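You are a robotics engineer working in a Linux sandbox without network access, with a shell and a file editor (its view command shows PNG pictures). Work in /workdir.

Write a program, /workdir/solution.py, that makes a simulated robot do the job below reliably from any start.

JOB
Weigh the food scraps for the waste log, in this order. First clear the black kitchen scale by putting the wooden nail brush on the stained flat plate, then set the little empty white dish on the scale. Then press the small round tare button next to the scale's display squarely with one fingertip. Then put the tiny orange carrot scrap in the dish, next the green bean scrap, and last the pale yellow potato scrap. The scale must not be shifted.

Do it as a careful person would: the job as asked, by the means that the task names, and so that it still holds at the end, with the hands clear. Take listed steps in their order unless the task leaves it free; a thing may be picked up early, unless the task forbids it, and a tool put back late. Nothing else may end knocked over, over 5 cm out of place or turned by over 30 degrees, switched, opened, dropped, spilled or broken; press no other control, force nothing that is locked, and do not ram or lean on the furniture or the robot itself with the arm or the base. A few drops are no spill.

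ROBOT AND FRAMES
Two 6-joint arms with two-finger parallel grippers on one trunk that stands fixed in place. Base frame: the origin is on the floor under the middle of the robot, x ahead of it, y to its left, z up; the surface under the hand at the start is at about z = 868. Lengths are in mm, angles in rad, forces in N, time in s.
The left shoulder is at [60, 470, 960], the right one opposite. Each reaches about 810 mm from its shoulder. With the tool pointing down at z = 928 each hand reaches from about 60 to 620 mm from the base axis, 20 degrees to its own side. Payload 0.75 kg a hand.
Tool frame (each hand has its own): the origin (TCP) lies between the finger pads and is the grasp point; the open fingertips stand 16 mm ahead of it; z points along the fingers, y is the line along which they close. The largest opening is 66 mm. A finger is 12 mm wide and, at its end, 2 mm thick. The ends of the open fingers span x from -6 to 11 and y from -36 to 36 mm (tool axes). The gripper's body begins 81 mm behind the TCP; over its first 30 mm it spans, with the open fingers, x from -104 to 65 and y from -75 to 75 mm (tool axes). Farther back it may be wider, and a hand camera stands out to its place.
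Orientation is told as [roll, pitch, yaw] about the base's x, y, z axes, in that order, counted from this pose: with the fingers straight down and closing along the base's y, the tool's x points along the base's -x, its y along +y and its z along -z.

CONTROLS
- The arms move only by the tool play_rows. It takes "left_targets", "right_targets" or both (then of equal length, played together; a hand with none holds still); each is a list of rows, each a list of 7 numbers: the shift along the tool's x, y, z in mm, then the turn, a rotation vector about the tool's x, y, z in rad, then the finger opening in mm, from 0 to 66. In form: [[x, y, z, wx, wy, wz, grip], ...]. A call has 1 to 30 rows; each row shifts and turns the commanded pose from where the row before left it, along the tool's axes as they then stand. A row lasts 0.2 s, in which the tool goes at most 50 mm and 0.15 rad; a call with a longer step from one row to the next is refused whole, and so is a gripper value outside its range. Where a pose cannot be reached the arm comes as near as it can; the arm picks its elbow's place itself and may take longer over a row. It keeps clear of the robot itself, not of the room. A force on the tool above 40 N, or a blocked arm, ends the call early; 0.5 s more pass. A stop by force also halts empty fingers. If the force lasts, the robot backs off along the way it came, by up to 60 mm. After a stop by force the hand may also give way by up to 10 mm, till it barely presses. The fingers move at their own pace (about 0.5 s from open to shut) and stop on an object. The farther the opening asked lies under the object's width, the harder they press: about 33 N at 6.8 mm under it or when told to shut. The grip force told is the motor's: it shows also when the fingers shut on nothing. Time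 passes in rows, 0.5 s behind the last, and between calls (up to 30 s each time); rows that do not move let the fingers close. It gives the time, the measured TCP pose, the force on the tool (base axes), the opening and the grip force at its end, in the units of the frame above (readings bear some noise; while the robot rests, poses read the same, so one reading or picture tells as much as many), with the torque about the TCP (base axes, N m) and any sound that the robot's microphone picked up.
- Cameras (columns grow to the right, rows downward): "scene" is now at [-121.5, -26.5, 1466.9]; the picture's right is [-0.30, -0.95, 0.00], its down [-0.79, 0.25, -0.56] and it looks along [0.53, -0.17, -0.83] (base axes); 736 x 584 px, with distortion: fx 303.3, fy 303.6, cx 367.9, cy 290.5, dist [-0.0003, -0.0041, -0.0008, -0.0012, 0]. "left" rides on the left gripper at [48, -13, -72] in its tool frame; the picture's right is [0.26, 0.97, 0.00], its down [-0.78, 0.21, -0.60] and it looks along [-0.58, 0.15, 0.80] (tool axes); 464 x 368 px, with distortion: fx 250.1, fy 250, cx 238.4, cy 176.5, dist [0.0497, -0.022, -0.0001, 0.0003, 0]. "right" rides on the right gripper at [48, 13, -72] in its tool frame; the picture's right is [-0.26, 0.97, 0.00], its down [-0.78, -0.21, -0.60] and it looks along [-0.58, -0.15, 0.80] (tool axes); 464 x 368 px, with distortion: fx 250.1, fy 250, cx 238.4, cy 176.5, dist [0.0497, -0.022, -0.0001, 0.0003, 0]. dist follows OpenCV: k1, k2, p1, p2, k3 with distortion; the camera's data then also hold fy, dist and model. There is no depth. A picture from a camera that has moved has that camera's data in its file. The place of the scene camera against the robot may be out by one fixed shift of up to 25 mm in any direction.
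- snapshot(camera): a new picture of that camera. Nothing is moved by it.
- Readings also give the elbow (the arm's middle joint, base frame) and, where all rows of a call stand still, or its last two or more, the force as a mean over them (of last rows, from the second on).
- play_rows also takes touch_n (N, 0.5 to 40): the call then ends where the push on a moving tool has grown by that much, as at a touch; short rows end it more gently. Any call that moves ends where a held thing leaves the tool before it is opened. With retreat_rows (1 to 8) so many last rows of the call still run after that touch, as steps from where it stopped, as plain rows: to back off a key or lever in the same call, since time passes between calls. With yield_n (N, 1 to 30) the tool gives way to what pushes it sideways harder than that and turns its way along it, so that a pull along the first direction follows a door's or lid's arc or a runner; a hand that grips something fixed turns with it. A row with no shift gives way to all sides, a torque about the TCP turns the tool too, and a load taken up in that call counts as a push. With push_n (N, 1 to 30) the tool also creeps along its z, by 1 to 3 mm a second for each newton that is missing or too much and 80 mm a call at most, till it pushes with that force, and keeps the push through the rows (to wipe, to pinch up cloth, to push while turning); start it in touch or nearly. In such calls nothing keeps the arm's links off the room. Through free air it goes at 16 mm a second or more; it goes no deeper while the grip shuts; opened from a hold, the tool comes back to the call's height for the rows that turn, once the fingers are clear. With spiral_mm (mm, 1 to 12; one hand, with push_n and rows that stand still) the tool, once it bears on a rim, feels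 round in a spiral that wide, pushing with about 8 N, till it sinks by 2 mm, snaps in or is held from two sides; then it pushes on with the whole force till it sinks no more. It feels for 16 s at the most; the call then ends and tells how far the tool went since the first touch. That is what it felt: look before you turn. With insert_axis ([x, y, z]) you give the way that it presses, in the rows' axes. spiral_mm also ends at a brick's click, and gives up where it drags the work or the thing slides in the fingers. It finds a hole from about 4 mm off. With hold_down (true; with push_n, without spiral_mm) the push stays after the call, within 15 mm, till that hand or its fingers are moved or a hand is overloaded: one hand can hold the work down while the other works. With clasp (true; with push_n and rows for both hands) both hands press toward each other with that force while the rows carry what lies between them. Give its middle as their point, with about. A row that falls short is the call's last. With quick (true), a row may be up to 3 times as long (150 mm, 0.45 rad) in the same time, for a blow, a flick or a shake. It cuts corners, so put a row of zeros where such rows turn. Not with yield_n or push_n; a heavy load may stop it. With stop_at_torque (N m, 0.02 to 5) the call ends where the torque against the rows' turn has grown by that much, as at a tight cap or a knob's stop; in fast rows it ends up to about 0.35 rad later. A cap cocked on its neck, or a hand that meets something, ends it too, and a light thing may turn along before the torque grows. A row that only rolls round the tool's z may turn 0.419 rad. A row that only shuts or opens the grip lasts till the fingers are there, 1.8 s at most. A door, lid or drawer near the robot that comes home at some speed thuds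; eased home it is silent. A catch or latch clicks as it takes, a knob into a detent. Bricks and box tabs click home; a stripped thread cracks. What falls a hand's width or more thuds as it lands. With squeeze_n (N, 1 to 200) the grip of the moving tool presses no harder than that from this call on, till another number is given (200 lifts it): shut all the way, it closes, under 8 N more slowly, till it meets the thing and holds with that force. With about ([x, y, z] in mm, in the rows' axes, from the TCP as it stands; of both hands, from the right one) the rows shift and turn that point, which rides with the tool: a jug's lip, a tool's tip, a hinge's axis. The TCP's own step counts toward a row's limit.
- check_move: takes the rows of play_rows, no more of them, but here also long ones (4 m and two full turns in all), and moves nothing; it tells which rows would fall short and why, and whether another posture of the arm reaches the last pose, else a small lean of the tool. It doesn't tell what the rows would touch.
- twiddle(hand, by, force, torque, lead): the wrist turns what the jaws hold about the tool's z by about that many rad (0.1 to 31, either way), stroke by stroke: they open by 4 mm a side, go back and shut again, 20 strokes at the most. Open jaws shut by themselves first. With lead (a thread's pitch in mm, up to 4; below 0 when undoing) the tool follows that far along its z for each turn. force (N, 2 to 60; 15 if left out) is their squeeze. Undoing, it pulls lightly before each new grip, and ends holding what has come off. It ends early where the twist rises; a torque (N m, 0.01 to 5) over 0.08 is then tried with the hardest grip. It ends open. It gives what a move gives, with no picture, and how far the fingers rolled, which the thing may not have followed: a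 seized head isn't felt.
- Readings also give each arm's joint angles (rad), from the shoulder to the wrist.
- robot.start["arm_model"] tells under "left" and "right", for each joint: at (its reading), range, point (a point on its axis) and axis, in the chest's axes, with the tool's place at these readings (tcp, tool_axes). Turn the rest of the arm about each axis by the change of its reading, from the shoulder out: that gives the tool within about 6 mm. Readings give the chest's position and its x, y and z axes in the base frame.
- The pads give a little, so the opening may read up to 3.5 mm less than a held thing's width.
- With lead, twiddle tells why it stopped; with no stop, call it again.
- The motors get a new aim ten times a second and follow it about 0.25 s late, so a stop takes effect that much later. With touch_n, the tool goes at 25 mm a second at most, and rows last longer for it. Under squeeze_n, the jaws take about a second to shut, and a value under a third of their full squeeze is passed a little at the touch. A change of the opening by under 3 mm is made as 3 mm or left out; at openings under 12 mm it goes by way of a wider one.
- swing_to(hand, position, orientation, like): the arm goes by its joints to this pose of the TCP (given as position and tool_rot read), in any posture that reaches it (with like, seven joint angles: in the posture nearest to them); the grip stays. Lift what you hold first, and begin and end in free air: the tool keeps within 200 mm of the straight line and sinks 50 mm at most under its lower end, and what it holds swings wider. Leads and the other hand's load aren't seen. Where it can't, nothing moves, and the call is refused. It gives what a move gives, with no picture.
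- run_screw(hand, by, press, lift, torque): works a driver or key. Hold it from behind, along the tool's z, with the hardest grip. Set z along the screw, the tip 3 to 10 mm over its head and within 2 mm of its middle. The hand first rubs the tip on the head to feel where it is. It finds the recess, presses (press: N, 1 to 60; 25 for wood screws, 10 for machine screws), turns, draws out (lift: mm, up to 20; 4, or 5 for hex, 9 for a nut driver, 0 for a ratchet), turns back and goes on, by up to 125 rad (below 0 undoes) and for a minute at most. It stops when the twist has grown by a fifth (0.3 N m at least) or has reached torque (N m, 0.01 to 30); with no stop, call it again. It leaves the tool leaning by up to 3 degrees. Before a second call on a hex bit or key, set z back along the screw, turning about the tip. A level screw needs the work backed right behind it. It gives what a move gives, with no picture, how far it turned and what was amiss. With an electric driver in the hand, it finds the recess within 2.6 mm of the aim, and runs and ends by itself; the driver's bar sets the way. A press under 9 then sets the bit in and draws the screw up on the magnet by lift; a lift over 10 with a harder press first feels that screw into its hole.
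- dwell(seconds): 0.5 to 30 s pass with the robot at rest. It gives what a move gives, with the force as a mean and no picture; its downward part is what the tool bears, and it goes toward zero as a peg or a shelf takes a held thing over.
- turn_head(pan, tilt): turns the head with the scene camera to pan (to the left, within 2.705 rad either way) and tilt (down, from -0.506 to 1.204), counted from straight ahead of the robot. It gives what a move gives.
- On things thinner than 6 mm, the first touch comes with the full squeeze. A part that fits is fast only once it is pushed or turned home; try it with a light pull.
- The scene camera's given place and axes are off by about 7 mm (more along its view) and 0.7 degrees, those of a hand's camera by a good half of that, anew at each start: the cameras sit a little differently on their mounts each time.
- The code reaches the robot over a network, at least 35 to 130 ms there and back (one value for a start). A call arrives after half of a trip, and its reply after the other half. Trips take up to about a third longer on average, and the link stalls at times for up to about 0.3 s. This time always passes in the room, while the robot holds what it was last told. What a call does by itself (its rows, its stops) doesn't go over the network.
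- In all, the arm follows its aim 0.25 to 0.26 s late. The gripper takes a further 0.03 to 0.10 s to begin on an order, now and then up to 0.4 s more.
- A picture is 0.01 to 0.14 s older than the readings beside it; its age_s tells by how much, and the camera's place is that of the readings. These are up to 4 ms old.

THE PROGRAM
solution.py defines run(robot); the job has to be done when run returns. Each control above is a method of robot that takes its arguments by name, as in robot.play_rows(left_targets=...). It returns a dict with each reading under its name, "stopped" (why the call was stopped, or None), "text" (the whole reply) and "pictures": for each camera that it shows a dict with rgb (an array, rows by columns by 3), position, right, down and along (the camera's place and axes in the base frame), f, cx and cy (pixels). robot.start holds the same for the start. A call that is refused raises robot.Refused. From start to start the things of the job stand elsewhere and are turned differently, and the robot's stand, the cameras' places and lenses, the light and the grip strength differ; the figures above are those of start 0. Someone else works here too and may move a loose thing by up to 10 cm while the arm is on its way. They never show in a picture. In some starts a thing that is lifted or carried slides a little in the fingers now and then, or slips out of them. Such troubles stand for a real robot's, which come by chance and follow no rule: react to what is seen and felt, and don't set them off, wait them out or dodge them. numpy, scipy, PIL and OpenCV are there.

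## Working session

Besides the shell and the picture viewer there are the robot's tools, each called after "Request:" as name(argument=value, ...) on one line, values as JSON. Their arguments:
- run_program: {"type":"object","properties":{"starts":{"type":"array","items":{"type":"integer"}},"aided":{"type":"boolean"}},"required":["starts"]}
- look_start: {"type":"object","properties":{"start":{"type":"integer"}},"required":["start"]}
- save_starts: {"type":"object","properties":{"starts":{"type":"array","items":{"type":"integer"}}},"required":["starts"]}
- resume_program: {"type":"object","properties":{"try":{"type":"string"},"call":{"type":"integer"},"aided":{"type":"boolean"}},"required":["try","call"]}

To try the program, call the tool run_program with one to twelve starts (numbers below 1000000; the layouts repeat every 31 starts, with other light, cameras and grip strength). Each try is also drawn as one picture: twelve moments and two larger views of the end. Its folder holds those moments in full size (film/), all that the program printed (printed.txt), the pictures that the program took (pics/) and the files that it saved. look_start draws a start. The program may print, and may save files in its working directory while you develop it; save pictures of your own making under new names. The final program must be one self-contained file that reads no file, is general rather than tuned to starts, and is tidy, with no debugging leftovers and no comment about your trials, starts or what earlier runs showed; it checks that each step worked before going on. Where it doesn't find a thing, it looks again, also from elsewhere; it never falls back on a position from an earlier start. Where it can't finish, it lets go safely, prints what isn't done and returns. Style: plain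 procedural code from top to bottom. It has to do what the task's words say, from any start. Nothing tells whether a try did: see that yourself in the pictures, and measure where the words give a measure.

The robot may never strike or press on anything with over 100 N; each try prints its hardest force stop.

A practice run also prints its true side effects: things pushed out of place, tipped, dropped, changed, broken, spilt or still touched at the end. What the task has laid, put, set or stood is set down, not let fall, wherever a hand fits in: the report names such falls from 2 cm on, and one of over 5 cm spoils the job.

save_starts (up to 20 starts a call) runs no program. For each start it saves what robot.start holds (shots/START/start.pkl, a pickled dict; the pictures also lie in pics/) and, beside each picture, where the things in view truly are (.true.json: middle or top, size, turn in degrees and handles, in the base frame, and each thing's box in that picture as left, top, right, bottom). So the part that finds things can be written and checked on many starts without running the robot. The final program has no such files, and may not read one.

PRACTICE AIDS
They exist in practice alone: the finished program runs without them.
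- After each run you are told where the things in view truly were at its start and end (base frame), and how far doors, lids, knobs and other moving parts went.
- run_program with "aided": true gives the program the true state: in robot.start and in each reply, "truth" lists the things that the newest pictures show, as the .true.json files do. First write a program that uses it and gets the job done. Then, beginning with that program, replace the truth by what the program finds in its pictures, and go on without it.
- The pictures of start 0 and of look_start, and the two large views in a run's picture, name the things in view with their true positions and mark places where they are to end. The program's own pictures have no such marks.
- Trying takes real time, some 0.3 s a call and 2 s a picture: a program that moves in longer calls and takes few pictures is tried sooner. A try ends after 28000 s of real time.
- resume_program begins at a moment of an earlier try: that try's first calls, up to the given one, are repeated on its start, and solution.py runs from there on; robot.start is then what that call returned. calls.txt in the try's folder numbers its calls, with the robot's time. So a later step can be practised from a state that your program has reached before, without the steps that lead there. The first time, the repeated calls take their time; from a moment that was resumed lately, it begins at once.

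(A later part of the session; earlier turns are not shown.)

Request:
run_program(starts=[1097,1048,1078,1002,1076,1041,1050,1012,1096,1061,1013,1056], aided=false)

```text
start 1097: the program ran to its end; ended at 413 s after 278 calls; force stops 0; side effects: none; picture: runs/039_start1097/film.png
truly, at the start (base frame, mm): nail brush middle [398.0, 52.0, 903.0], turned -90.0 degrees; used plate middle [651.0, 65.0, 878.0], turned 74.0 degrees; tablet dish middle [401.0, 289.0, 883.0], turned -74.0 degrees; kitchen scale pan top [398.0, 52.0, 886.0], turned -90.0 degrees; kitchen scale tare button middle [294.0, -3.0, 887.0], slid to -0.0 (shut 0.0, open 2.0); carrot scrap middle [337.0, -62.0, 871.0], turned 53.0 degrees; bean scrap middle [440.0, -203.0, 871.0], turned 93.0 degrees; potato scrap middle [461.0, -68.0, 871.0], turned 32.0 degrees; kitchen scale middle [380.0, 52.0, 877.0], turned -90.0 degrees; dial middle [340.0, -228.0, 916.0], turned to 0.0 degrees (shut 0.0, open 355.0); kitchen timer middle [340.0, -228.0, 885.0], turned -90.0 degrees; top bench drawer unit drawer middle [518.0, 200.0, 744.0], slid to 0.0 (shut 0.0, open 475.0)
truly, at the end (base frame, mm): nail brush middle [647.0, 69.0, 891.0], turned -35.0 degrees; used plate middle [651.0, 65.0, 878.0], turned 74.0 degrees; tablet dish middle [388.0, 60.0, 901.0], turned -98.0 degrees; kitchen scale pan top [398.0, 52.0, 886.0], turned -90.0 degrees; kitchen scale tare button middle [294.0, -3.0, 887.0], slid to -0.0 (shut 0.0, open 2.0); carrot scrap middle [413.0, 66.0, 897.0], turned 42.0 degrees; bean scrap middle [396.0, 48.0, 897.0], turned 58.0 degrees; potato scrap middle [381.0, 77.0, 897.0], turned 53.0 degrees; kitchen scale middle [380.0, 52.0, 877.0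], turned -90.0 degrees; dial middle [340.0, -228.0, 916.0], turned to 0.0 degrees (shut 0.0, open 355.0); kitchen timer middle [340.0, -228.0, 885.0], turned -90.0 degrees
truly, parts that move: kitchen scale tare button slides from 0 (shut) to 2 (open) mm: -0 at the start, -0 to 2 on the way, -0 at the end; dial turns from 0 (shut) to 355 (open) degrees: 0 at the start, 0 to 0 on the way, 0 at the end; top bench drawer unit drawer slides from 0 (shut) to 475 (open) mm: 0 at the start, 0 to 0 on the way, 0 at the end; second bench drawer unit drawer slides from 0 (shut) to 475 (open) mm: 0 at the start, 0 to 0 on the way, 0 at the end; red stop button slides from 0 (shut) to 4 (open) mm: -0 at the start, -0 to -0 on the way, -0 at the end; green wash button slides from 0 (shut) to 4 (open) mm: -0 at the start, -0 to -0 on the way, -0 at the end; belt switch turns from 0 (shut) to 50 (open) degrees: 0 at the start, 0 to 0 on the way, 0 at the end; left bench cupboard door turns from 0 (shut) to 108 (open) degrees: 0 at the start, 0 to 0 on the way, 0 at the end
Done: the brush is on the plate, the scale is tared and the three scraps are in the dish.

start 1048: the program ran to its end; ended at 413 s after 272 calls; force stops 0; side effects: none; picture: runs/039_start1048/film.png
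truly, at the start (base frame, mm): nail brush middle [395.0, -25.0, 903.0], turned -90.0 degrees; used plate middle [649.0, 67.0, 878.0], turned 67.0 degrees; tablet dish middle [400.0, 282.0, 883.0], turned 113.0 degrees; kitchen scale pan top [395.0, -25.0, 886.0], turned -90.0 degrees; kitchen scale tare button middle [291.0, -80.0, 887.0], slid to -0.0 (shut 0.0, open 2.0); carrot scrap middle [455.0, -277.0, 871.0], turned -160.0 degrees; bean scrap middle [427.0, -239.0, 871.0], turned -39.0 degrees; potato scrap middle [484.0, -200.0, 871.0], turned 79.0 degrees; kitchen scale middle [377.0, -25.0, 877.0], turned -90.0 degrees; dial middle [340.0, -294.0, 916.0], turned to 0.0 degrees (shut 0.0, open 355.0); kitchen timer middle [340.0, -294.0, 885.0], turned -90.0 degrees; top bench drawer unit drawer middle [518.0, 250.0, 744.0], slid to 0.0 (shut 0.0, open 475.0)
truly, at the end (base frame, mm): nail brush middle [635.0, 65.0, 891.0], turned -36.0 degrees; used plate middle [649.0, 67.0, 878.0], turned 67.0 degrees; tablet dish middle [385.0, -14.0, 901.0], turned 86.0 degrees; kitchen scale pan top [395.0, -25.0, 886.0], turned -90.0 degrees; kitchen scale tare button middle [291.0, -80.0, 887.0], slid to -0.0 (shut 0.0, open 2.0); carrot scrap middle [380.0, 3.0, 897.0], turned -120.0 degrees; bean scrap middle [403.0, -9.0, 897.0], turned 51.0 degrees; potato scrap middle [374.0, -26.0, 897.0], turned 57.0 degrees; kitchen scale middle [377.0, -25.0, 877.0], turned -90.0 degrees; dial middle [340.0, -294.0, 916.0], turned to 0.0 degrees (shut 0.0, open 355.0); kitchen timer middle [340.0, -294.0, 885.0], turned -90.0 degrees
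truly, parts that move: kitchen scale tare button slides from 0 (shut) to 2 (open) mm: -0 at the start, -0 to 2 on the way, -0 at the end; dial turns from 0 (shut) to 355 (open) degrees: 0 at the start, 0 to 0 on the way, 0 at the end; top bench drawer unit drawer slides from 0 (shut) to 475 (open) mm: 0 at the start, 0 to 0 on the way, 0 at the end; second bench drawer unit drawer slides from 0 (shut) to 475 (open) mm: 0 at the start, 0 to 0 on the way, 0 at the end; red stop button slides from 0 (shut) to 4 (open) mm: -0 at the start, -0 to -0 on the way, -0 at the end; green wash button slides from 0 (shut) to 4 (open) mm: -0 at the start, -0 to -0 on the way, -0 at the end; belt switch turns from 0 (shut) to 50 (open) degrees: 0 at the start, 0 to 0 on the way, 0 at the end; left bench cupboard door turns from 0 (shut) to 108 (open) degrees: 0 at the start, 0 to 0 on the way, 0 at the end
Done: the brush is on the plate, the scale is tared and the three scraps are in the dish.

start 1078: the program ran to its end; ended at 402 s after 286 calls; force stops 0; side effects: none; picture: runs/039_start1078/film.png
truly, at the start (base frame, mm): nail brush middle [361.0, 98.0, 903.0], turned -84.0 degrees; used plate middle [589.0, 88.0, 878.0], turned -83.0 degrees; tablet dish middle [370.0, 319.0, 883.0], turned 156.0 degrees; kitchen scale pan top [361.0, 98.0, 886.0], turned -84.0 degrees; kitchen scale tare button middle [263.0, 33.0, 887.0], slid to -0.0 (shut 0.0, open 2.0); carrot scrap middle [409.0, -36.0, 871.0], turned -99.0 degrees; bean scrap middle [409.0, -206.0, 871.0], turned 59.0 degrees; potato scrap middle [362.0, -218.0, 871.0], turned -142.0 degrees; kitchen scale middle [343.0, 96.0, 877.0], turned -84.0 degrees; dial middle [290.0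, -204.0, 916.0], turned to 0.0 degrees (shut 0.0, open 355.0); kitchen timer middle [290.0, -204.0, 885.0], turned -90.0 degrees; top bench drawer unit drawer middle [468.0, 200.0, 744.0], slid to 0.0 (shut 0.0, open 475.0)
truly, at the end (base frame, mm): nail brush middle [587.0, 95.0, 891.0], turned -36.0 degrees; used plate middle [589.0, 88.0, 878.0], turned -83.0 degrees; tablet dish middle [360.0, 101.0, 901.0], turned 135.0 degrees; kitchen scale pan top [361.0, 98.0, 886.0], turned -84.0 degrees; kitchen scale tare button middle [263.0, 33.0, 887.0], slid to -0.0 (shut 0.0, open 2.0); carrot scrap middle [378.0, 110.0, 897.0], turned -114.0 degrees; bean scrap middle [358.0, 91.0, 897.0], turned 61.0 degrees; potato scrap middle [351.0, 115.0, 897.0], turned 154.0 degrees; kitchen scale middle [343.0, 96.0, 877.0], turned -84.0 degrees; dial middle [290.0, -204.0, 916.0], turned to 0.0 degrees (shut 0.0, open 355.0); kitchen timer middle [290.0, -204.0, 885.0], turned -90.0 degrees
truly, parts that move: kitchen scale tare button slides from 0 (shut) to 2 (open) mm: -0 at the start, -0 to 2 on the way, -0 at the end; dial turns from 0 (shut) to 355 (open) degrees: 0 at the start, 0 to 0 on the way, 0 at the end; top bench drawer unit drawer slides from 0 (shut) to 475 (open) mm: 0 at the start, 0 to 0 on the way, 0 at the end; second bench drawer unit drawer slides from 0 (shut) to 475 (open) mm: 0 at the start, 0 to 0 on the way, 0 at the end; green wash button slides from 0 (shut) to 4 (open) mm: -0 at the start, -0 to -0 on the way, -0 at the end; red stop button slides from 0 (shut) to 4 (open) mm: -0 at the start, -0 to -0 on the way, -0 at the end; belt switch turns from 0 (shut) to 50 (open) degrees: 0 at the start, 0 to 0 on the way, 0 at the end; main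 switch turns from 0 (shut) to 90 (open) degrees: 0 at the start, 0 to 0 on the way, 0 at the end
Done: the brush is on the plate, the scale is tared and the three scraps are in the dish.

start 1002: the program ran to its end; ended at 450 s after 302 calls; force stops 0; side effects: none; picture: runs/039_start1002/film.png
truly, at the start (base frame, mm): nail brush middle [348.0, 22.0, 903.0], turned -90.0 degrees; used plate middle [605.0, 40.0, 878.0], turned 102.0 degrees; tablet dish middle [381.0, 270.0, 883.0], turned 102.0 degrees; kitchen scale pan top [348.0, 22.0, 886.0], turned -90.0 degrees; kitchen scale tare button middle [244.0, -33.0, 887.0], slid to -0.0 (shut 0.0, open 2.0); carrot scrap middle [446.0, -156.0, 871.0], turned -57.0 degrees; bean scrap middle [299.0, -170.0, 871.0], turned 119.0 degrees; potato scrap middle [363.0, -288.0, 871.0], turned -104.0 degrees; kitchen scale middle [330.0, 22.0, 877.0], turned -90.0 degrees; dial middle [290.0, -258.0, 916.0], turned to 0.0 degrees (shut 0.0, open 355.0); kitchen timer middle [290.0, -258.0, 885.0], turned -90.0 degrees; top bench drawer unit drawer middle [468.0, 150.0, 744.0], slid to 0.0 (shut 0.0, open 475.0)
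truly, at the end (base frame, mm): nail brush middle [602.0, 39.0, 891.0], turned -39.0 degrees; used plate middle [605.0, 40.0, 878.0], turned 102.0 degrees; tablet dish middle [343.0, 21.0, 901.0], turned 73.0 degrees; kitchen scale pan top [348.0, 22.0, 886.0], turned -90.0 degrees; kitchen scale tare button middle [244.0, -33.0, 887.0], slid to -0.0 (shut 0.0, open 2.0); carrot scrap middle [363.0, 28.0, 897.0], turned -121.0 degrees; bean scrap middle [341.0, 13.0, 897.0], turned -119.0 degrees; potato scrap middle [342.0, 47.0, 897.0], turned -35.0 degrees; kitchen scale middle [330.0, 22.0, 877.0], turned -90.0 degrees; dial middle [290.0, -258.0, 916.0], turned to 0.0 degrees (shut 0.0, open 355.0); kitchen timer middle [290.0, -258.0, 885.0], turned -90.0 degrees
truly, parts that move: kitchen scale tare button slides from 0 (shut) to 2 (open) mm: -0 at the start, -0 to 2 on the way, -0 at the end; dial turns from 0 (shut) to 355 (open) degrees: 0 at the start, 0 to 0 on the way, 0 at the end; top bench drawer unit drawer slides from 0 (shut) to 475 (open) mm: 0 at the start, 0 to 0 on the way, 0 at the end; second bench drawer unit drawer slides from 0 (shut) to 475 (open) mm: 0 at the start, 0 to 0 on the way, 0 at the end; red stop button slides from 0 (shut) to 4 (open) mm: -0 at the start, -0 to -0 on the way, -0 at the end; green wash button slides from 0 (shut) to 4 (open) mm: -0 at the start, -0 to -0 on the way, -0 at the end; belt switch turns from 0 (shut) to 50 (open) degrees: 0 at the start, 0 to 0 on the way, 0 at the end; main switch turns from 0 (shut) to 90 (open) degrees: 0 at the start, 0 to 0 on the way, 0 at the end
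Done: the brush is on the plate, the scale is tared and the three scraps are in the dish.

start 1076: the program ran to its end; ended at 348 s after 209 calls; force stops 0; side effects: peel on the floor; picture: runs/039_start1076/film.png
truly, at the start (base frame, mm): nail brush middle [380.0, 16.0, 903.0], turned -95.0 degrees; used plate middle [600.0, -9.0, 878.0], turned -90.0 degrees; tablet dish middle [422.0, 218.0, 883.0], turned -149.0 degrees; kitchen scale pan top [380.0, 16.0, 886.0], turned -95.0 degrees; kitchen scale tare button middle [272.0, -31.0, 887.0], slid to -0.0 (shut 0.0, open 2.0); carrot scrap middle [285.0, -198.0, 871.0], turned -67.0 degrees; bean scrap middle [427.0, -280.0, 871.0], turned -160.0 degrees; potato scrap middle [392.0, -244.0, 871.0], turned 59.0 degrees; kitchen scale middle [362.0, 17.0, 877.0], turned -95.0 degrees; dial middle [340.0, -289.0, 916.0], turned to 0.0 degrees (shut 0.0, open 355.0); kitchen timer middle [340.0, -289.0, 885.0], turned -90.0 degrees; top bench drawer unit drawer middle [518.0, 150.0, 744.0], slid to 0.0 (shut 0.0, open 475.0)
truly, at the end (base frame, mm): nail brush middle [589.0, -5.0, 891.0], turned -139.0 degrees; used plate middle [600.0, -9.0, 878.0], turned -90.0 degrees; tablet dish middle [385.0, 12.0, 901.0], turned -166.0 degrees; kitchen scale pan top [380.0, 16.0, 886.0], turned -95.0 degrees; kitchen scale tare button middle [272.0, -31.0, 887.0], slid to -0.0 (shut 0.0, open 2.0); bean scrap middle [427.0, -280.0, 871.0], turned -160.0 degrees; potato scrap middle [392.0, -244.0, 871.0], turned 59.0 degrees; kitchen scale middle [362.0, 17.0, 877.0], turned -95.0 degrees; dial middle [340.0, -289.0, 916.0], turned to 0.0 degrees (shut 0.0, open 355.0); kitchen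 timer middle [340.0, -289.0, 885.0], turned -90.0 degrees
truly, parts that move: kitchen scale tare button slides from 0 (shut) to 2 (open) mm: -0 at the start, -0 to 2 on the way, -0 at the end; dial turns from 0 (shut) to 355 (open) degrees: 0 at the start, 0 to 0 on the way, 0 at the end; top bench drawer unit drawer slides from 0 (shut) to 475 (open) mm: 0 at the start, 0 to 0 on the way, 0 at the end; second bench drawer unit drawer slides from 0 (shut) to 475 (open) mm: 0 at the start, 0 to 0 on the way, 0 at the end; red stop button slides from 0 (shut) to 4 (open) mm: -0 at the start, -0 to -0 on the way, -0 at the end; green wash button slides from 0 (shut) to 4 (open) mm: -0 at the start, -0 to -0 on the way, -0 at the end; left bench cupboard door turns from 0 (shut) to 108 (open) degrees: 0 at the start, 0 to 0 on the way, 0 at the end; belt switch turns from 0 (shut) to 50 (open) degrees: 0 at the start, 0 to 0 on the way, 0 at the end
Stopped: the carrot scrap was not found. Not done: carrot scrap in the dish, bean scrap in the dish, potato scrap in the dish, last check.

start 1041: the program ran to its end; ended at 398 s after 259 calls; force stops 0; side effects: none; picture: runs/039_start1041/film.png
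truly, at the start (base frame, mm): nail brush middle [398.0, 20.0, 903.0], turned -90.0 degrees; used plate middle [621.0, 44.0, 878.0], turned 91.0 degrees; tablet dish middle [461.0, 270.0, 883.0], turned -98.0 degrees; kitchen scale pan top [398.0, 20.0, 886.0], turned -90.0 degrees; kitchen scale tare button middle [294.0, -35.0, 887.0], slid to -0.0 (shut 0.0, open 2.0); carrot scrap middle [438.0, -149.0, 871.0], turned 62.0 degrees; bean scrap middle [466.0, -190.0, 871.0], turned -30.0 degrees; potato scrap middle [498.0, -280.0, 871.0], turned 123.0 degrees; kitchen scale middle [380.0, 20.0, 877.0], turned -90.0 degrees; dial middle [340.0, -260.0, 916.0], turned to 0.0 degrees (shut 0.0, open 355.0); kitchen timer middle [340.0, -260.0, 885.0], turned -90.0 degrees
truly, at the end (base frame, mm): nail brush middle [622.0, 53.0, 891.0], turned -37.0 degrees; used plate middle [621.0, 44.0, 878.0], turned 91.0 degrees; tablet dish middle [403.0, 20.0, 901.0], turned -125.0 degrees; kitchen scale pan top [398.0, 20.0, 886.0], turned -90.0 degrees; kitchen scale tare button middle [294.0, -35.0, 887.0], slid to -0.0 (shut 0.0, open 2.0); carrot scrap middle [424.0, 30.0, 897.0], turned 60.0 degrees; bean scrap middle [398.0, 8.0, 897.0], turned 55.0 degrees; potato scrap middle [396.0, 53.0, 897.0], turned -121.0 degrees; kitchen scale middle [380.0, 20.0, 877.0], turned -90.0 degrees; dial middle [340.0, -260.0, 916.0], turned to 0.0 degrees (shut 0.0, open 355.0); kitchen timer middle [340.0, -260.0, 885.0], turned -90.0 degrees
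truly, parts that move: kitchen scale tare button slides from 0 (shut) to 2 (open) mm: -0 at the start, -0 to 2 on the way, -0 at the end; dial turns from 0 (shut) to 355 (open) degrees: 0 at the start, 0 to 0 on the way, 0 at the end; top bench drawer unit drawer slides from 0 (shut) to 475 (open) mm: 0 at the start, 0 to 0 on the way, 0 at the end; second bench drawer unit drawer slides from 0 (shut) to 475 (open) mm: 0 at the start, 0 to 0 on the way, 0 at the end; red stop button slides from 0 (shut) to 4 (open) mm: -0 at the start, -0 to -0 on the way, -0 at the end; green wash button slides from 0 (shut) to 4 (open) mm: -0 at the start, -0 to -0 on the way, -0 at the end; belt switch turns from 0 (shut) to 50 (open) degrees: 0 at the start, 0 to 0 on the way, 0 at the end; left bench cupboard door turns from 0 (shut) to 108 (open) degrees: 0 at the start, 0 to 0 on the way, 0 at the end
Done: the brush is on the plate, the scale is tared and the three scraps are in the dish.

start 1050: the program ran to its end; ended at 465 s after 277 calls; force stops 0; side effects: none; picture: runs/039_start1050/film.png
truly, at the start (base frame, mm): nail brush middle [300.0, 41.0, 903.0], turned -94.0 degrees; used plate middle [597.0, 110.0, 878.0], turned -60.0 degrees; tablet dish middle [311.0, 342.0, 883.0], turned -79.0 degrees; kitchen scale pan top [300.0, 41.0, 886.0], turned -94.0 degrees; kitchen scale tare button middle [193.0, -7.0, 887.0], slid to -0.0 (shut 0.0, open 2.0); carrot scrap middle [420.0, -186.0, 871.0], turned -108.0 degrees; bean scrap middle [421.0, -116.0, 871.0], turned 38.0 degrees; potato scrap middle [394.0, -76.0, 871.0], turned -152.0 degrees; kitchen scale middle [282.0, 42.0, 877.0], turned -94.0 degrees; dial middle [290.0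, -216.0, 916.0], turned to 0.0 degrees (shut 0.0, open 355.0); kitchen timer middle [290.0, -216.0, 885.0], turned -90.0 degrees; top bench drawer unit drawer middle [468.0, 300.0, 744.0], slid to 0.0 (shut 0.0, open 475.0)
truly, at the end (base frame, mm): nail brush middle [599.0, 110.0, 891.0], turned -33.0 degrees; used plate middle [597.0, 110.0, 878.0], turned -60.0 degrees; tablet dish middle [301.0, 42.0, 901.0], turned -108.0 degrees; kitchen scale pan top [300.0, 41.0, 886.0], turned -94.0 degrees; kitchen scale tare button middle [193.0, -7.0, 887.0], slid to -0.0 (shut 0.0, open 2.0); carrot scrap middle [315.0, 45.0, 897.0], turned -106.0 degrees; bean scrap middle [295.0, 31.0, 897.0], turned 65.0 degrees; potato scrap middle [296.0, 63.0, 897.0], turned 165.0 degrees; kitchen scale middle [282.0, 42.0, 877.0], turned -94.0 degrees; dial middle [290.0, -216.0, 916.0], turned to 0.0 degrees (shut 0.0, open 355.0); kitchen timer middle [290.0, -216.0, 885.0], turned -90.0 degrees
truly, parts that move: kitchen scale tare button slides from 0 (shut) to 2 (open) mm: -0 at the start, -0 to 2 on the way, -0 at the end; dial turns from 0 (shut) to 355 (open) degrees: 0 at the start, 0 to 0 on the way, 0 at the end; top bench drawer unit drawer slides from 0 (shut) to 475 (open) mm: 0 at the start, 0 to 0 on the way, 0 at the end; second bench drawer unit drawer slides from 0 (shut) to 475 (open) mm: 0 at the start, 0 to 0 on the way, 0 at the end; red stop button slides from 0 (shut) to 4 (open) mm: -0 at the start, -0 to -0 on the way, -0 at the end; green wash button slides from 0 (shut) to 4 (open) mm: -0 at the start, -0 to -0 on the way, -0 at the end; belt switch turns from 0 (shut) to 50 (open) degrees: 0 at the start, 0 to 0 on the way, 0 at the end; left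 bench cupboard door turns from 0 (shut) to 108 (open) degrees: 0 at the start, 0 to 0 on the way, 0 at the end
The scale has shifted by 14 mm.
Done: the brush is on the plate, the scale is tared and the three scraps are in the dish.

start 1012: the program ran to its end; ended at 385 s after 244 calls; force stops 0; side effects: none; picture: runs/039_start1012/film.png
truly, at the start (base frame, mm): nail brush middle [354.0, 56.0, 903.0], turned -96.0 degrees; used plate middle [647.0, 77.0, 878.0], turned -163.0 degrees; tablet dish middle [367.0, 299.0, 883.0], turned 126.0 degrees; kitchen scale pan top [354.0, 56.0, 886.0], turned -96.0 degrees; kitchen scale tare button middle [245.0, 12.0, 887.0], slid to -0.0 (shut 0.0, open 2.0); carrot scrap middle [346.0, -166.0, 871.0], turned 143.0 degrees; bean scrap middle [334.0, -115.0, 871.0], turned -129.0 degrees; potato scrap middle [427.0, -238.0, 871.0], turned -133.0 degrees; kitchen scale middle [336.0, 58.0, 877.0], turned -96.0 degrees; dial middle [290.0, -232.0, 916.0], turned to 0.0 degrees (shut 0.0, open 355.0); kitchen timer middle [290.0, -232.0, 885.0], turned -90.0 degrees; top bench drawer unit drawer middle [468.0, 200.0, 744.0], slid to 0.0 (shut 0.0, open 475.0)
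truly, at the end (base frame, mm): nail brush middle [635.0, 85.0, 891.0], turned -35.0 degrees; used plate middle [647.0, 77.0, 878.0], turned -163.0 degrees; tablet dish middle [345.0, 51.0, 901.0], turned 93.0 degrees; kitchen scale pan top [354.0, 56.0, 886.0], turned -96.0 degrees; kitchen scale tare button middle [245.0, 12.0, 887.0], slid to -0.0 (shut 0.0, open 2.0); carrot scrap middle [362.0, 56.0, 897.0], turned 155.0 degrees; bean scrap middle [340.0, 41.0, 897.0], turned -120.0 degrees; potato scrap middle [343.0, 69.0, 897.0], turned -113.0 degrees; kitchen scale middle [336.0, 58.0, 877.0], turned -96.0 degrees; dial middle [290.0, -232.0, 916.0], turned to 0.0 degrees (shut 0.0, open 355.0); kitchen timer middle [290.0, -232.0, 885.0], turned -90.0 degrees
truly, parts that move: kitchen scale tare button slides from 0 (shut) to 2 (open) mm: -0 at the start, -0 to 2 on the way, -0 at the end; dial turns from 0 (shut) to 355 (open) degrees: 0 at the start, 0 to 0 on the way, 0 at the end; top bench drawer unit drawer slides from 0 (shut) to 475 (open) mm: 0 at the start, 0 to 0 on the way, 0 at the end; second bench drawer unit drawer slides from 0 (shut) to 475 (open) mm: 0 at the start, 0 to 0 on the way, 0 at the end; red stop button slides from 0 (shut) to 4 (open) mm: -0 at the start, -0 to -0 on the way, -0 at the end; green wash button slides from 0 (shut) to 4 (open) mm: -0 at the start, -0 to -0 on the way, -0 at the end; belt switch turns from 0 (shut) to 50 (open) degrees: 0 at the start, 0 to 0 on the way, 0 at the end; main switch turns from 0 (shut) to 90 (open) degrees: 0 at the start, 0 to 0 on the way, 0 at the end
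Done: the brush is on the plate, the scale is tared and the three scraps are in the dish.

start 1096: the program ran to its end; ended at 472 s after 304 calls; force stops 0; side effects: none; picture: runs/039_start1096/film.png
truly, at the start (base frame, mm): nail brush middle [298.0, 0.0, 903.0], turned -90.0 degrees; used plate middle [582.0, 39.0, 878.0], turned 40.0 degrees; tablet dish middle [320.0, 211.0, 883.0], turned 25.0 degrees; kitchen scale pan top [298.0, 0.0, 886.0], turned -90.0 degrees; kitchen scale tare button middle [194.0, -55.0, 887.0], slid to -0.0 (shut 0.0, open 2.0); carrot scrap middle [306.0, -226.0, 871.0], turned 145.0 degrees; bean scrap middle [272.0, -183.0, 871.0], turned 72.0 degrees; potato scrap middle [460.0, -314.0, 871.0], turned -49.0 degrees; kitchen scale middle [280.0, 0.0, 877.0], turned -90.0 degrees; dial middle [240.0, -280.0, 916.0], turned to 0.0 degrees (shut 0.0, open 355.0); kitchen timer middle [240.0, -280.0, 885.0], turned -90.0 degrees; top bench drawer unit drawer middle [468.0, 200.0, 744.0], slid to 0.0 (shut 0.0, open 475.0)
truly, at the end (base frame, mm): nail brush middle [580.0, 45.0, 891.0], turned -39.0 degrees; used plate middle [582.0, 39.0, 878.0], turned 40.0 degrees; tablet dish middle [296.0, 1.0, 901.0], turned 7.0 degrees; kitchen scale pan top [298.0, 0.0, 886.0], turned -90.0 degrees; kitchen scale tare button middle [194.0, -55.0, 887.0], slid to -0.0 (shut 0.0, open 2.0); carrot scrap middle [314.0, 3.0, 897.0], turned -110.0 degrees; bean scrap middle [290.0, -12.0, 897.0], turned 67.0 degrees; potato scrap middle [292.0, 17.0, 897.0], turned -109.0 degrees; kitchen scale middle [280.0, 0.0, 877.0], turned -90.0 degrees; dial middle [240.0, -280.0, 916.0], turned to 0.0 degrees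 (shut 0.0, open 355.0); kitchen timer middle [240.0, -280.0, 885.0], turned -90.0 degrees
truly, parts that move: kitchen scale tare button slides from 0 (shut) to 2 (open) mm: -0 at the start, -0 to 2 on the way, -0 at the end; dial turns from 0 (shut) to 355 (open) degrees: 0 at the start, 0 to 0 on the way, 0 at the end; top bench drawer unit drawer slides from 0 (shut) to 475 (open) mm: 0 at the start, 0 to 0 on the way, 0 at the end; second bench drawer unit drawer slides from 0 (shut) to 475 (open) mm: 0 at the start, 0 to 0 on the way, 0 at the end; red stop button slides from 0 (shut) to 4 (open) mm: -0 at the start, -0 to -0 on the way, -0 at the end; green wash button slides from 0 (shut) to 4 (open) mm: -0 at the start, -0 to -0 on the way, -0 at the end; belt switch turns from 0 (shut) to 50 (open) degrees: 0 at the start, 0 to 0 on the way, 0 at the end; left bench cupboard door turns from 0 (shut) to 108 (open) degrees: 0 at the start, 0 to 0 on the way, 0 at the end
Done: the brush is on the plate, the scale is tared and the three scraps are in the dish.

start 1061: the program ran to its end; ended at 384 s after 285 calls; force stops 0; side effects: none; picture: runs/039_start1061/film.png
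truly, at the start (base frame, mm): nail brush middle [398.0, -182.0, 903.0], turned -93.0 degrees; used plate middle [644.0, -120.0, 878.0], turned -168.0 degrees; tablet dish middle [396.0, 121.0, 883.0], turned 25.0 degrees; kitchen scale pan top [398.0, -182.0, 886.0], turned -93.0 degrees; kitchen scale tare button middle [292.0, -232.0, 887.0], slid to -0.0 (shut 0.0, open 2.0); carrot scrap middle [399.0, -346.0, 871.0], turned -143.0 degrees; bean scrap middle [494.0, -379.0, 871.0], turned -128.0 degrees; potato scrap middle [496.0, -506.0, 871.0], turned 162.0 degrees; kitchen scale middle [380.0, -181.0, 877.0], turned -93.0 degrees; dial middle [340.0, -439.0, 916.0], turned to 0.0 degrees (shut 0.0, open 355.0); kitchen timer middle [340.0, -439.0, 885.0], turned -90.0 degrees; top bench drawer unit drawer middle [518.0, 100.0, 744.0], slid to 0.0 (shut 0.0, open 475.0)
truly, at the end (base frame, mm): nail brush middle [645.0, -117.0, 891.0], turned -149.0 degrees; used plate middle [644.0, -120.0, 878.0], turned -168.0 degrees; tablet dish middle [395.0, -173.0, 901.0], turned 9.0 degrees; kitchen scale pan top [398.0, -182.0, 886.0], turned -93.0 degrees; kitchen scale tare button middle [292.0, -232.0, 887.0], slid to -0.0 (shut 0.0, open 2.0); carrot scrap middle [394.0, -154.0, 897.0], turned -136.0 degrees; bean scrap middle [410.0, -175.0, 897.0], turned -142.0 degrees; potato scrap middle [385.0, -179.0, 897.0], turned -134.0 degrees; kitchen scale middle [380.0, -181.0, 877.0], turned -93.0 degrees; dial middle [340.0, -439.0, 916.0], turned to 0.0 degrees (shut 0.0, open 355.0); kitchen timer middle [340.0, -439.0, 885.0], turned -90.0 degrees
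truly, parts that move: kitchen scale tare button slides from 0 (shut) to 2 (open) mm: -0 at the start, -0 to 2 on the way, -0 at the end; dial turns from 0 (shut) to 355 (open) degrees: 0 at the start, 0 to 0 on the way, 0 at the end; top bench drawer unit drawer slides from 0 (shut) to 475 (open) mm: 0 at the start, 0 to 0 on the way, 0 at the end; second bench drawer unit drawer slides from 0 (shut) to 475 (open) mm: 0 at the start, 0 to 0 on the way, 0 at the end; red stop button slides from 0 (shut) to 4 (open) mm: -0 at the start, -0 to -0 on the way, -0 at the end; green wash button slides from 0 (shut) to 4 (open) mm: -0 at the start, -0 to -0 on the way, -0 at the end; left bench cupboard door turns from 0 (shut) to 108 (open) degrees: 0 at the start, 0 to 0 on the way, 0 at the end
Done: the brush is on the plate, the scale is tared and the three scraps are in the dish.

start 1013: the program ran to its end; ended at 388 s after 274 calls; force stops 0; side effects: none; picture: runs/039_start1013/film.png
truly, at the start (base frame, mm): nail brush middle [348.0, 29.0, 903.0], turned -90.0 degrees; used plate middle [630.0, 119.0, 878.0], turned -15.0 degrees; tablet dish middle [359.0, 296.0, 883.0], turned 67.0 degrees; kitchen scale pan top [348.0, 29.0, 886.0], turned -90.0 degrees; kitchen scale tare button middle [244.0, -26.0, 887.0], slid to -0.0 (shut 0.0, open 2.0); carrot scrap middle [233.0, -227.0, 871.0], turned -177.0 degrees; potato scrap middle [385.0, -88.0, 871.0], turned 11.0 degrees; kitchen scale middle [330.0, 29.0, 877.0], turned -90.0 degrees; dial middle [290.0, -251.0, 916.0], turned to 0.0 degrees (shut 0.0, open 355.0); kitchen timer middle [290.0, -251.0, 885.0], turned -90.0 degrees; top bench drawer unit drawer middle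 [468.0, 300.0, 744.0], slid to 0.0 (shut 0.0, open 475.0)
truly, at the end (base frame, mm): nail brush middle [635.0, 125.0, 891.0], turned -32.0 degrees; used plate middle [630.0, 119.0, 878.0], turned -15.0 degrees; tablet dish middle [342.0, 35.0, 901.0], turned 40.0 degrees; kitchen scale pan top [348.0, 29.0, 886.0], turned -90.0 degrees; kitchen scale tare button middle [244.0, -26.0, 887.0], slid to -0.0 (shut 0.0, open 2.0); carrot scrap middle [360.0, 41.0, 897.0], turned -116.0 degrees; bean scrap middle [337.0, 25.0, 897.0], turned 151.0 degrees; potato scrap middle [337.0, 57.0, 897.0], turned 61.0 degrees; kitchen scale middle [330.0, 29.0, 877.0], turned -90.0 degrees; dial middle [290.0, -251.0, 916.0], turned to 0.0 degrees (shut 0.0, open 355.0); kitchen timer middle [290.0, -251.0, 885.0], turned -90.0 degrees
truly, parts that move: kitchen scale tare button slides from 0 (shut) to 2 (open) mm: -0 at the start, -0 to 2 on the way, -0 at the end; dial turns from 0 (shut) to 355 (open) degrees: 0 at the start, 0 to 0 on the way, 0 at the end; top bench drawer unit drawer slides from 0 (shut) to 475 (open) mm: 0 at the start, 0 to 0 on the way, 0 at the end; second bench drawer unit drawer slides from 0 (shut) to 475 (open) mm: 0 at the start, 0 to 0 on the way, 0 at the end; red stop button slides from 0 (shut) to 4 (open) mm: -0 at the start, -0 to -0 on the way, -0 at the end; green wash button slides from 0 (shut) to 4 (open) mm: -0 at the start, -0 to -0 on the way, -0 at the end; belt switch turns from 0 (shut) to 50 (open) degrees: 0 at the start, 0 to 0 on the way, 0 at the end; left bench cupboard door turns from 0 (shut) to 108 (open) degrees: 0 at the start, 0 to 0 on the way, 0 at the end
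Done: the brush is on the plate, the scale is tared and the three scraps are in the dish.

start 1056: the program ran to its end; ended at 443 s after 282 calls; force stops 0; side effects: none; picture: runs/039_start1056/film.png
truly, at the start (base frame, mm): nail brush middle [379.0, -49.0, 903.0], turned -101.0 degrees; used plate middle [645.0, -64.0, 878.0], turned -177.0 degrees; tablet dish middle [408.0, 195.0, 883.0], turned -35.0 degrees; kitchen scale pan top [379.0, -49.0, 886.0], turned -101.0 degrees; kitchen scale tare button middle [266.0, -82.0, 887.0], slid to -0.0 (shut 0.0, open 2.0); bean scrap middle [291.0, -293.0, 871.0], turned 118.0 degrees; potato scrap middle [448.0, -237.0, 871.0], turned -76.0 degrees; kitchen scale middle [361.0, -45.0, 877.0], turned -101.0 degrees; dial middle [290.0, -371.0, 916.0], turned to 0.0 degrees (shut 0.0, open 355.0); kitchen timer middle [290.0, -371.0, 885.0], turned -90.0 degrees; top bench drawer unit drawer middle [468.0, 150.0, 744.0], slid to 0.0 (shut 0.0, open 475.0)
truly, at the end (base frame, mm): nail brush middle [631.0, -72.0, 891.0], turned -144.0 degrees; used plate middle [645.0, -64.0, 878.0], turned -177.0 degrees; tablet dish middle [385.0, -42.0, 901.0], turned -54.0 degrees; kitchen scale pan top [379.0, -49.0, 886.0], turned -101.0 degrees; kitchen scale tare button middle [266.0, -82.0, 887.0], slid to -0.0 (shut 0.0, open 2.0); carrot scrap middle [383.0, -27.0, 897.0], turned -126.0 degrees; bean scrap middle [403.0, -41.0, 897.0], turned -126.0 degrees; kitchen scale middle [361.0, -45.0, 877.0], turned -101.0 degrees; dial middle [290.0, -371.0, 916.0], turned to 0.0 degrees (shut 0.0, open 355.0); kitchen timer middle [290.0, -371.0, 885.0], turned -90.0 degrees
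truly, parts that move: kitchen scale tare button slides from 0 (shut) to 2 (open) mm: -0 at the start, -0 to 2 on the way, -0 at the end; dial turns from 0 (shut) to 355 (open) degrees: 0 at the start, 0 to 0 on the way, 0 at the end; top bench drawer unit drawer slides from 0 (shut) to 475 (open) mm: 0 at the start, 0 to 0 on the way, 0 at the end; second bench drawer unit drawer slides from 0 (shut) to 475 (open) mm: 0 at the start, 0 to 0 on the way, 0 at the end; red stop button slides from 0 (shut) to 4 (open) mm: -0 at the start, -0 to -0 on the way, -0 at the end; green wash button slides from 0 (shut) to 4 (open) mm: -0 at the start, -0 to -0 on the way, -0 at the end; belt switch turns from 0 (shut) to 50 (open) degrees: 0 at the start, 0 to 0 on the way, 0 at the end; main switch turns from 0 (shut) to 90 (open) degrees: 0 at the start, 0 to 0 on the way, 0 at the end
Done: the brush is on the plate, the scale is tared and the three scraps are in the dish.
```

```bash
cd /workdir && ls runs/039_start1076/pics/*.png | sed 's/.*\/\([0-9]*_.\).*/\1/' | tr '\n' ' '; echo; sed -n '112,165p' runs/039_start1076/calls.txt | awk '{printf "%s:%s%s ", $1,$2,substr($4,1,1)}'; python3 - <<'EOF'
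import cv2,numpy as np,glob
t=[]
fs=[f for f in sorted(glob.glob('runs/039_start1076/pics/*.png')) if 120<int(f.split('/')[-1][:3])]
for f in fs[:12]:
    im=cv2.imread(f)
    if 'scene' in f: im=im[200:384,290:522]
    x=cv2.resize(im,(400,317),interpolation=cv2.INTER_CUBIC);cv2.putText(x,f.split('/')[-1],(3,14),0,0.5,(0,0,255),1);t.append(x)
while len(t)%4:t.append(t[0]*0)
cv2.imwrite('v/a.png',np.vstack([np.hstack(t[i:i+4]) for i in range(0,len(t),4)]))
EOF
```

```text
000_l 000_r 000_s 005_s 008_l 010_l 014_r 017_r 020_s 021_s 024_r 026_r 033_s 054_s 055_s 056_s 060_l 062_l 104_s 108_r 110_r 129_r 133_s 134_s 135_s 137_r 141_r 143_r 156_r 165_r 168_r 171_s 172_s 174_r 176_r 180_r 184_r 189_r 197_l 201_l 206_l 211_r 214_r 217_l 219_l 221_l 224_l 226_l 228_l 231_r 233_r 236_r 239_l 241_l 243_l 
112:176.7p 113:176.8s 114:178.3p 115:183.7p 116:183.8s 117:186.1p 118:186.1s 119:187.8p 120:188.6p 121:189.3p 122:190.2p 123:191.0p 124:191.8p 125:192.6p 126:193.4p 127:194.2p 128:194.9p 129:195.7p 130:195.8s 131:198.5p 132:201.3p 133:203.2p 134:204.6p 135:206.3p 136:211.4p 137:212.8p 138:212.8s 139:215.5p 140:215.6s 141:217.1p 142:222.7p 143:222.8s 144:223.8s 145:228.4p 146:228.5s 147:230.7p 148:230.7s 149:235.4p 150:236.6p 151:236.7s 152:237.9p 153:241.4p 154:242.5p 155:242.6s 156:243.9p 157:249.5p 158:250.8p 159:250.9s 160:252.5p 161:259.2p 162:260.6p 163:266.1p 164:267.3p 165:268.8p 
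```

View /workdir/v/a.png

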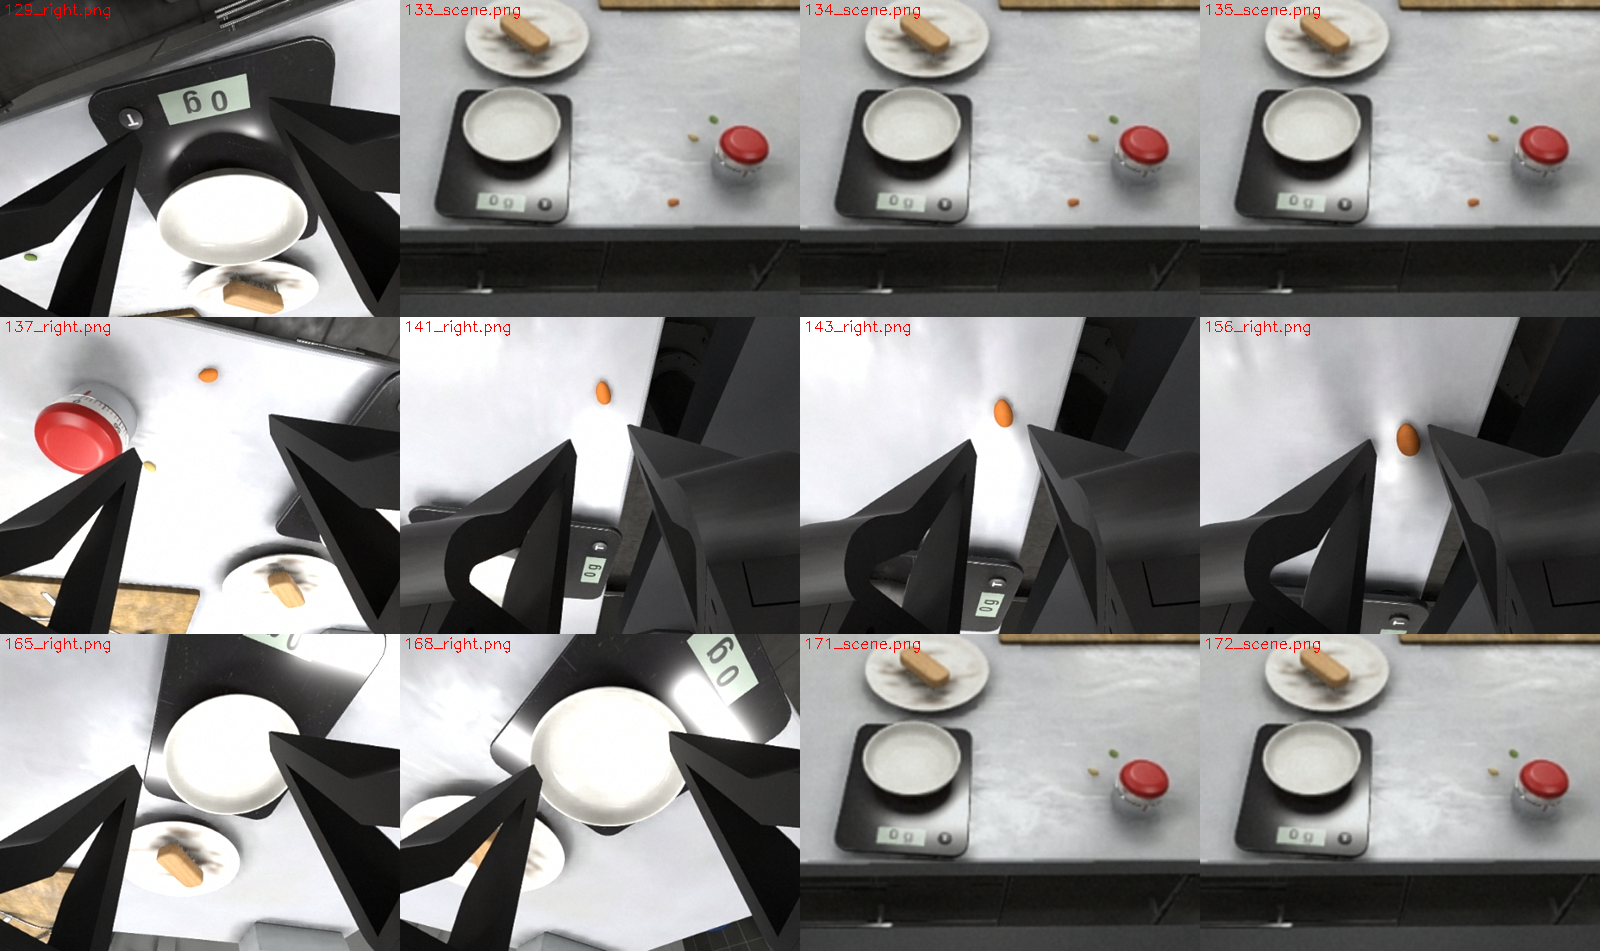

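```bash
cd /workdir && cat src/z_debug.py | cut -c1-220; ls runs/028_start60; grep -h -i "stop" runs/02[3-8]_start*/printed.txt | cut -c1-200 | sed 's/[-0-9.]\+/N/g' | sort | uniq -c | sort -rn | head -8
```

```text
import pickle as _pickle, sys as _sys
np.set_printoptions(precision=1, suppress=True, linewidth=250)
TRUE = {'offset': np.zeros(3), 'now': {}, 'n': 0, 't': 0}
KEPT = []
def _fmt(a):
    if isinstance(a, (float, np.floating)): return '%.2f' % a
    if isinstance(a, tuple): return '(' + ' '.join(_fmt(x) for x in a) + ')'
    if isinstance(a, dict): return '%s tilt %s z %s' % (a.get('centre'), a.get('tilt'), a.get('foot_top_z'))
    return str(a)
def log(*a, level=0, extra=''):
    extra = ' '.join(l for l in extra.split('\n') if not l.startswith(('t:', 'left_', 'right_', 'chest', 'head pan', 'right joints', 'left joints', 'truth', 'stopped in', 'stops so')))
    with open('log.txt', 'a') as f: f.write('%d #%d %.0fs ' % (level, TRUE['n'], TRUE['t']) + ' '.join(_fmt(x) for x in a) + ' ' + extra + '\n')
def keep(view, cam):
    fn = _sys._getframe(2).f_code.co_name
    if fn == 'look_from': fn = _sys._getframe(3).f_code.co_name
    d = {k: v for k, v in vars(view).items() if k != 'gray'}
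    d.update(rgb=view.rgb.astype(np.uint8), free=view.free.astype(np.uint8), cam=cam, fn=fn, n=TRUE['n'], truth=dict(TRUE['now']), offset=TRUE['offset'].copy())
    KEPT.append(d); log('pic', len(KEPT) - 1, cam, fn, level=1)
REC = []
def record(arm, poses, reply):
    q = joints_of_pose(arm, *arm.pose, arm.joints)
    REC.append(dict(hand=arm.hand, n=TRUE['n'], rows=len(poses), q=q, cmd=joints_of_pose(arm, *arm.aim, q), read=arm.joints, pose=arm.pose, aim=arm.aim,
                    force=reply[arm.hand + '_contact_force'], stopped=reply['stopped'], fn=[_sys._getframe(k).f_code.co_name for k in (2, 3, 4)], width=arm.width, opening=arm.opening))
def anchor(job):
    if 'kitchen scale' in TRUE['now']: TRUE['offset'][:2] = np.array(TRUE['now']['kitchen scale']['centre'][:2]) - job.scale.place
def err(name, place):
    t = TRUE['now'].get(name)
    return place if t is None else 'e' + str(place + TRUE['offset'][:2] - t['centre'][:2])
class _Proxy:
    def __init__(s, robot): s._r = robot; s.start = robot.start; s.Refused = robot.Refused; s._see(robot.start)
    def _see(s, r):
        for t in r.get('truth', []): TRUE['now'][t['name']] = t
        TRUE['t'] = r.get('t', TRUE['t'])
    def __getattr__(s, name):
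        def call(**kw):
            r = getattr(s._r, name)(**kw); TRUE['n'] += 1; s._see(r); return r
        return call
_run = run
def run(robot):
    try: _run(_Proxy(robot))
    except Exception:
        import traceback; log('CRASH', traceback.format_exc()); print(traceback.format_exc()[-200:])
    finally: _pickle.dump(KEPT, open('kept.pkl', 'wb')); _pickle.dump(REC, open('rec.pkl', 'wb'))
calls.txt
film
film.png
kept.pkl
log.txt
pics
printed.txt
rec.pkl
solution.py
      3 Stopped: the potato scrap does not get into the dishN Not done: potato scrap in the dish, last checkN
      3 Stopped: the carrot scrap does not get into the dishN Not done: carrot scrap in the dish, bean scrap in the dish, potato scrap in the dish, last checkN
      2 Stopped: the bean scrap does not get into the dishN Not done: bean scrap in the dish, potato scrap in the dish, last checkN
      1 Stopped: the brush does not stay on the plateN Not done: brush on the plate, dish on the scale, tare, carrot scrap in the dish, bean scrap in the dish, potato scrap in the dish, last checkN
      1 Stopped: the bean scrap does not get into the dishN Not done: last checkN
```

```bash
cd /workdir && ls && cmp solution.py final_v3.py && wc -l solution.py && ls runs | tail -15 && cat runs/039_start1056/printed.txt && ls runs/039_start1056/pics | tail -8
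```

```text
brief.py
build.py
crop.py
dump.py
dump2.py
ed.py
fd.py
final_v1.py
final_v2.py
final_v3.py
fing.py
geo.py
jl.py
jl2.py
jl3.py
kin.py
lag.py
lib0.py
me.py
mont.py
mounts.pkl
pics
pinches.py
pnp.py
runs
screen.py
sheet.py
sheet2.py
shots
show.py
solution.py
src
src_old1
src_old2
src_old3
src_old4
src_old5
start0
t1.py
t_dark.py
t_mount.py
t_mount2.py
t_reg.py
t_sc.py
t_scene.py
t_text.py
t_under.py
t_under2.py
tb.py
trials.py
tv.py
v
wb.py
wfit.py
1496 solution.py
032_start455
032_start789
033_start147
039_start1002
039_start1012
039_start1013
039_start1041
039_start1048
039_start1050
039_start1056
039_start1061
039_start1076
039_start1078
039_start1096
039_start1097
Done: the brush is on the plate, the scale is tared and the three scraps are in the dish.
316_scene.json
316_scene.png
317_scene.json
317_scene.png
318_scene.json
318_scene.png
320_right.json
320_right.png
```

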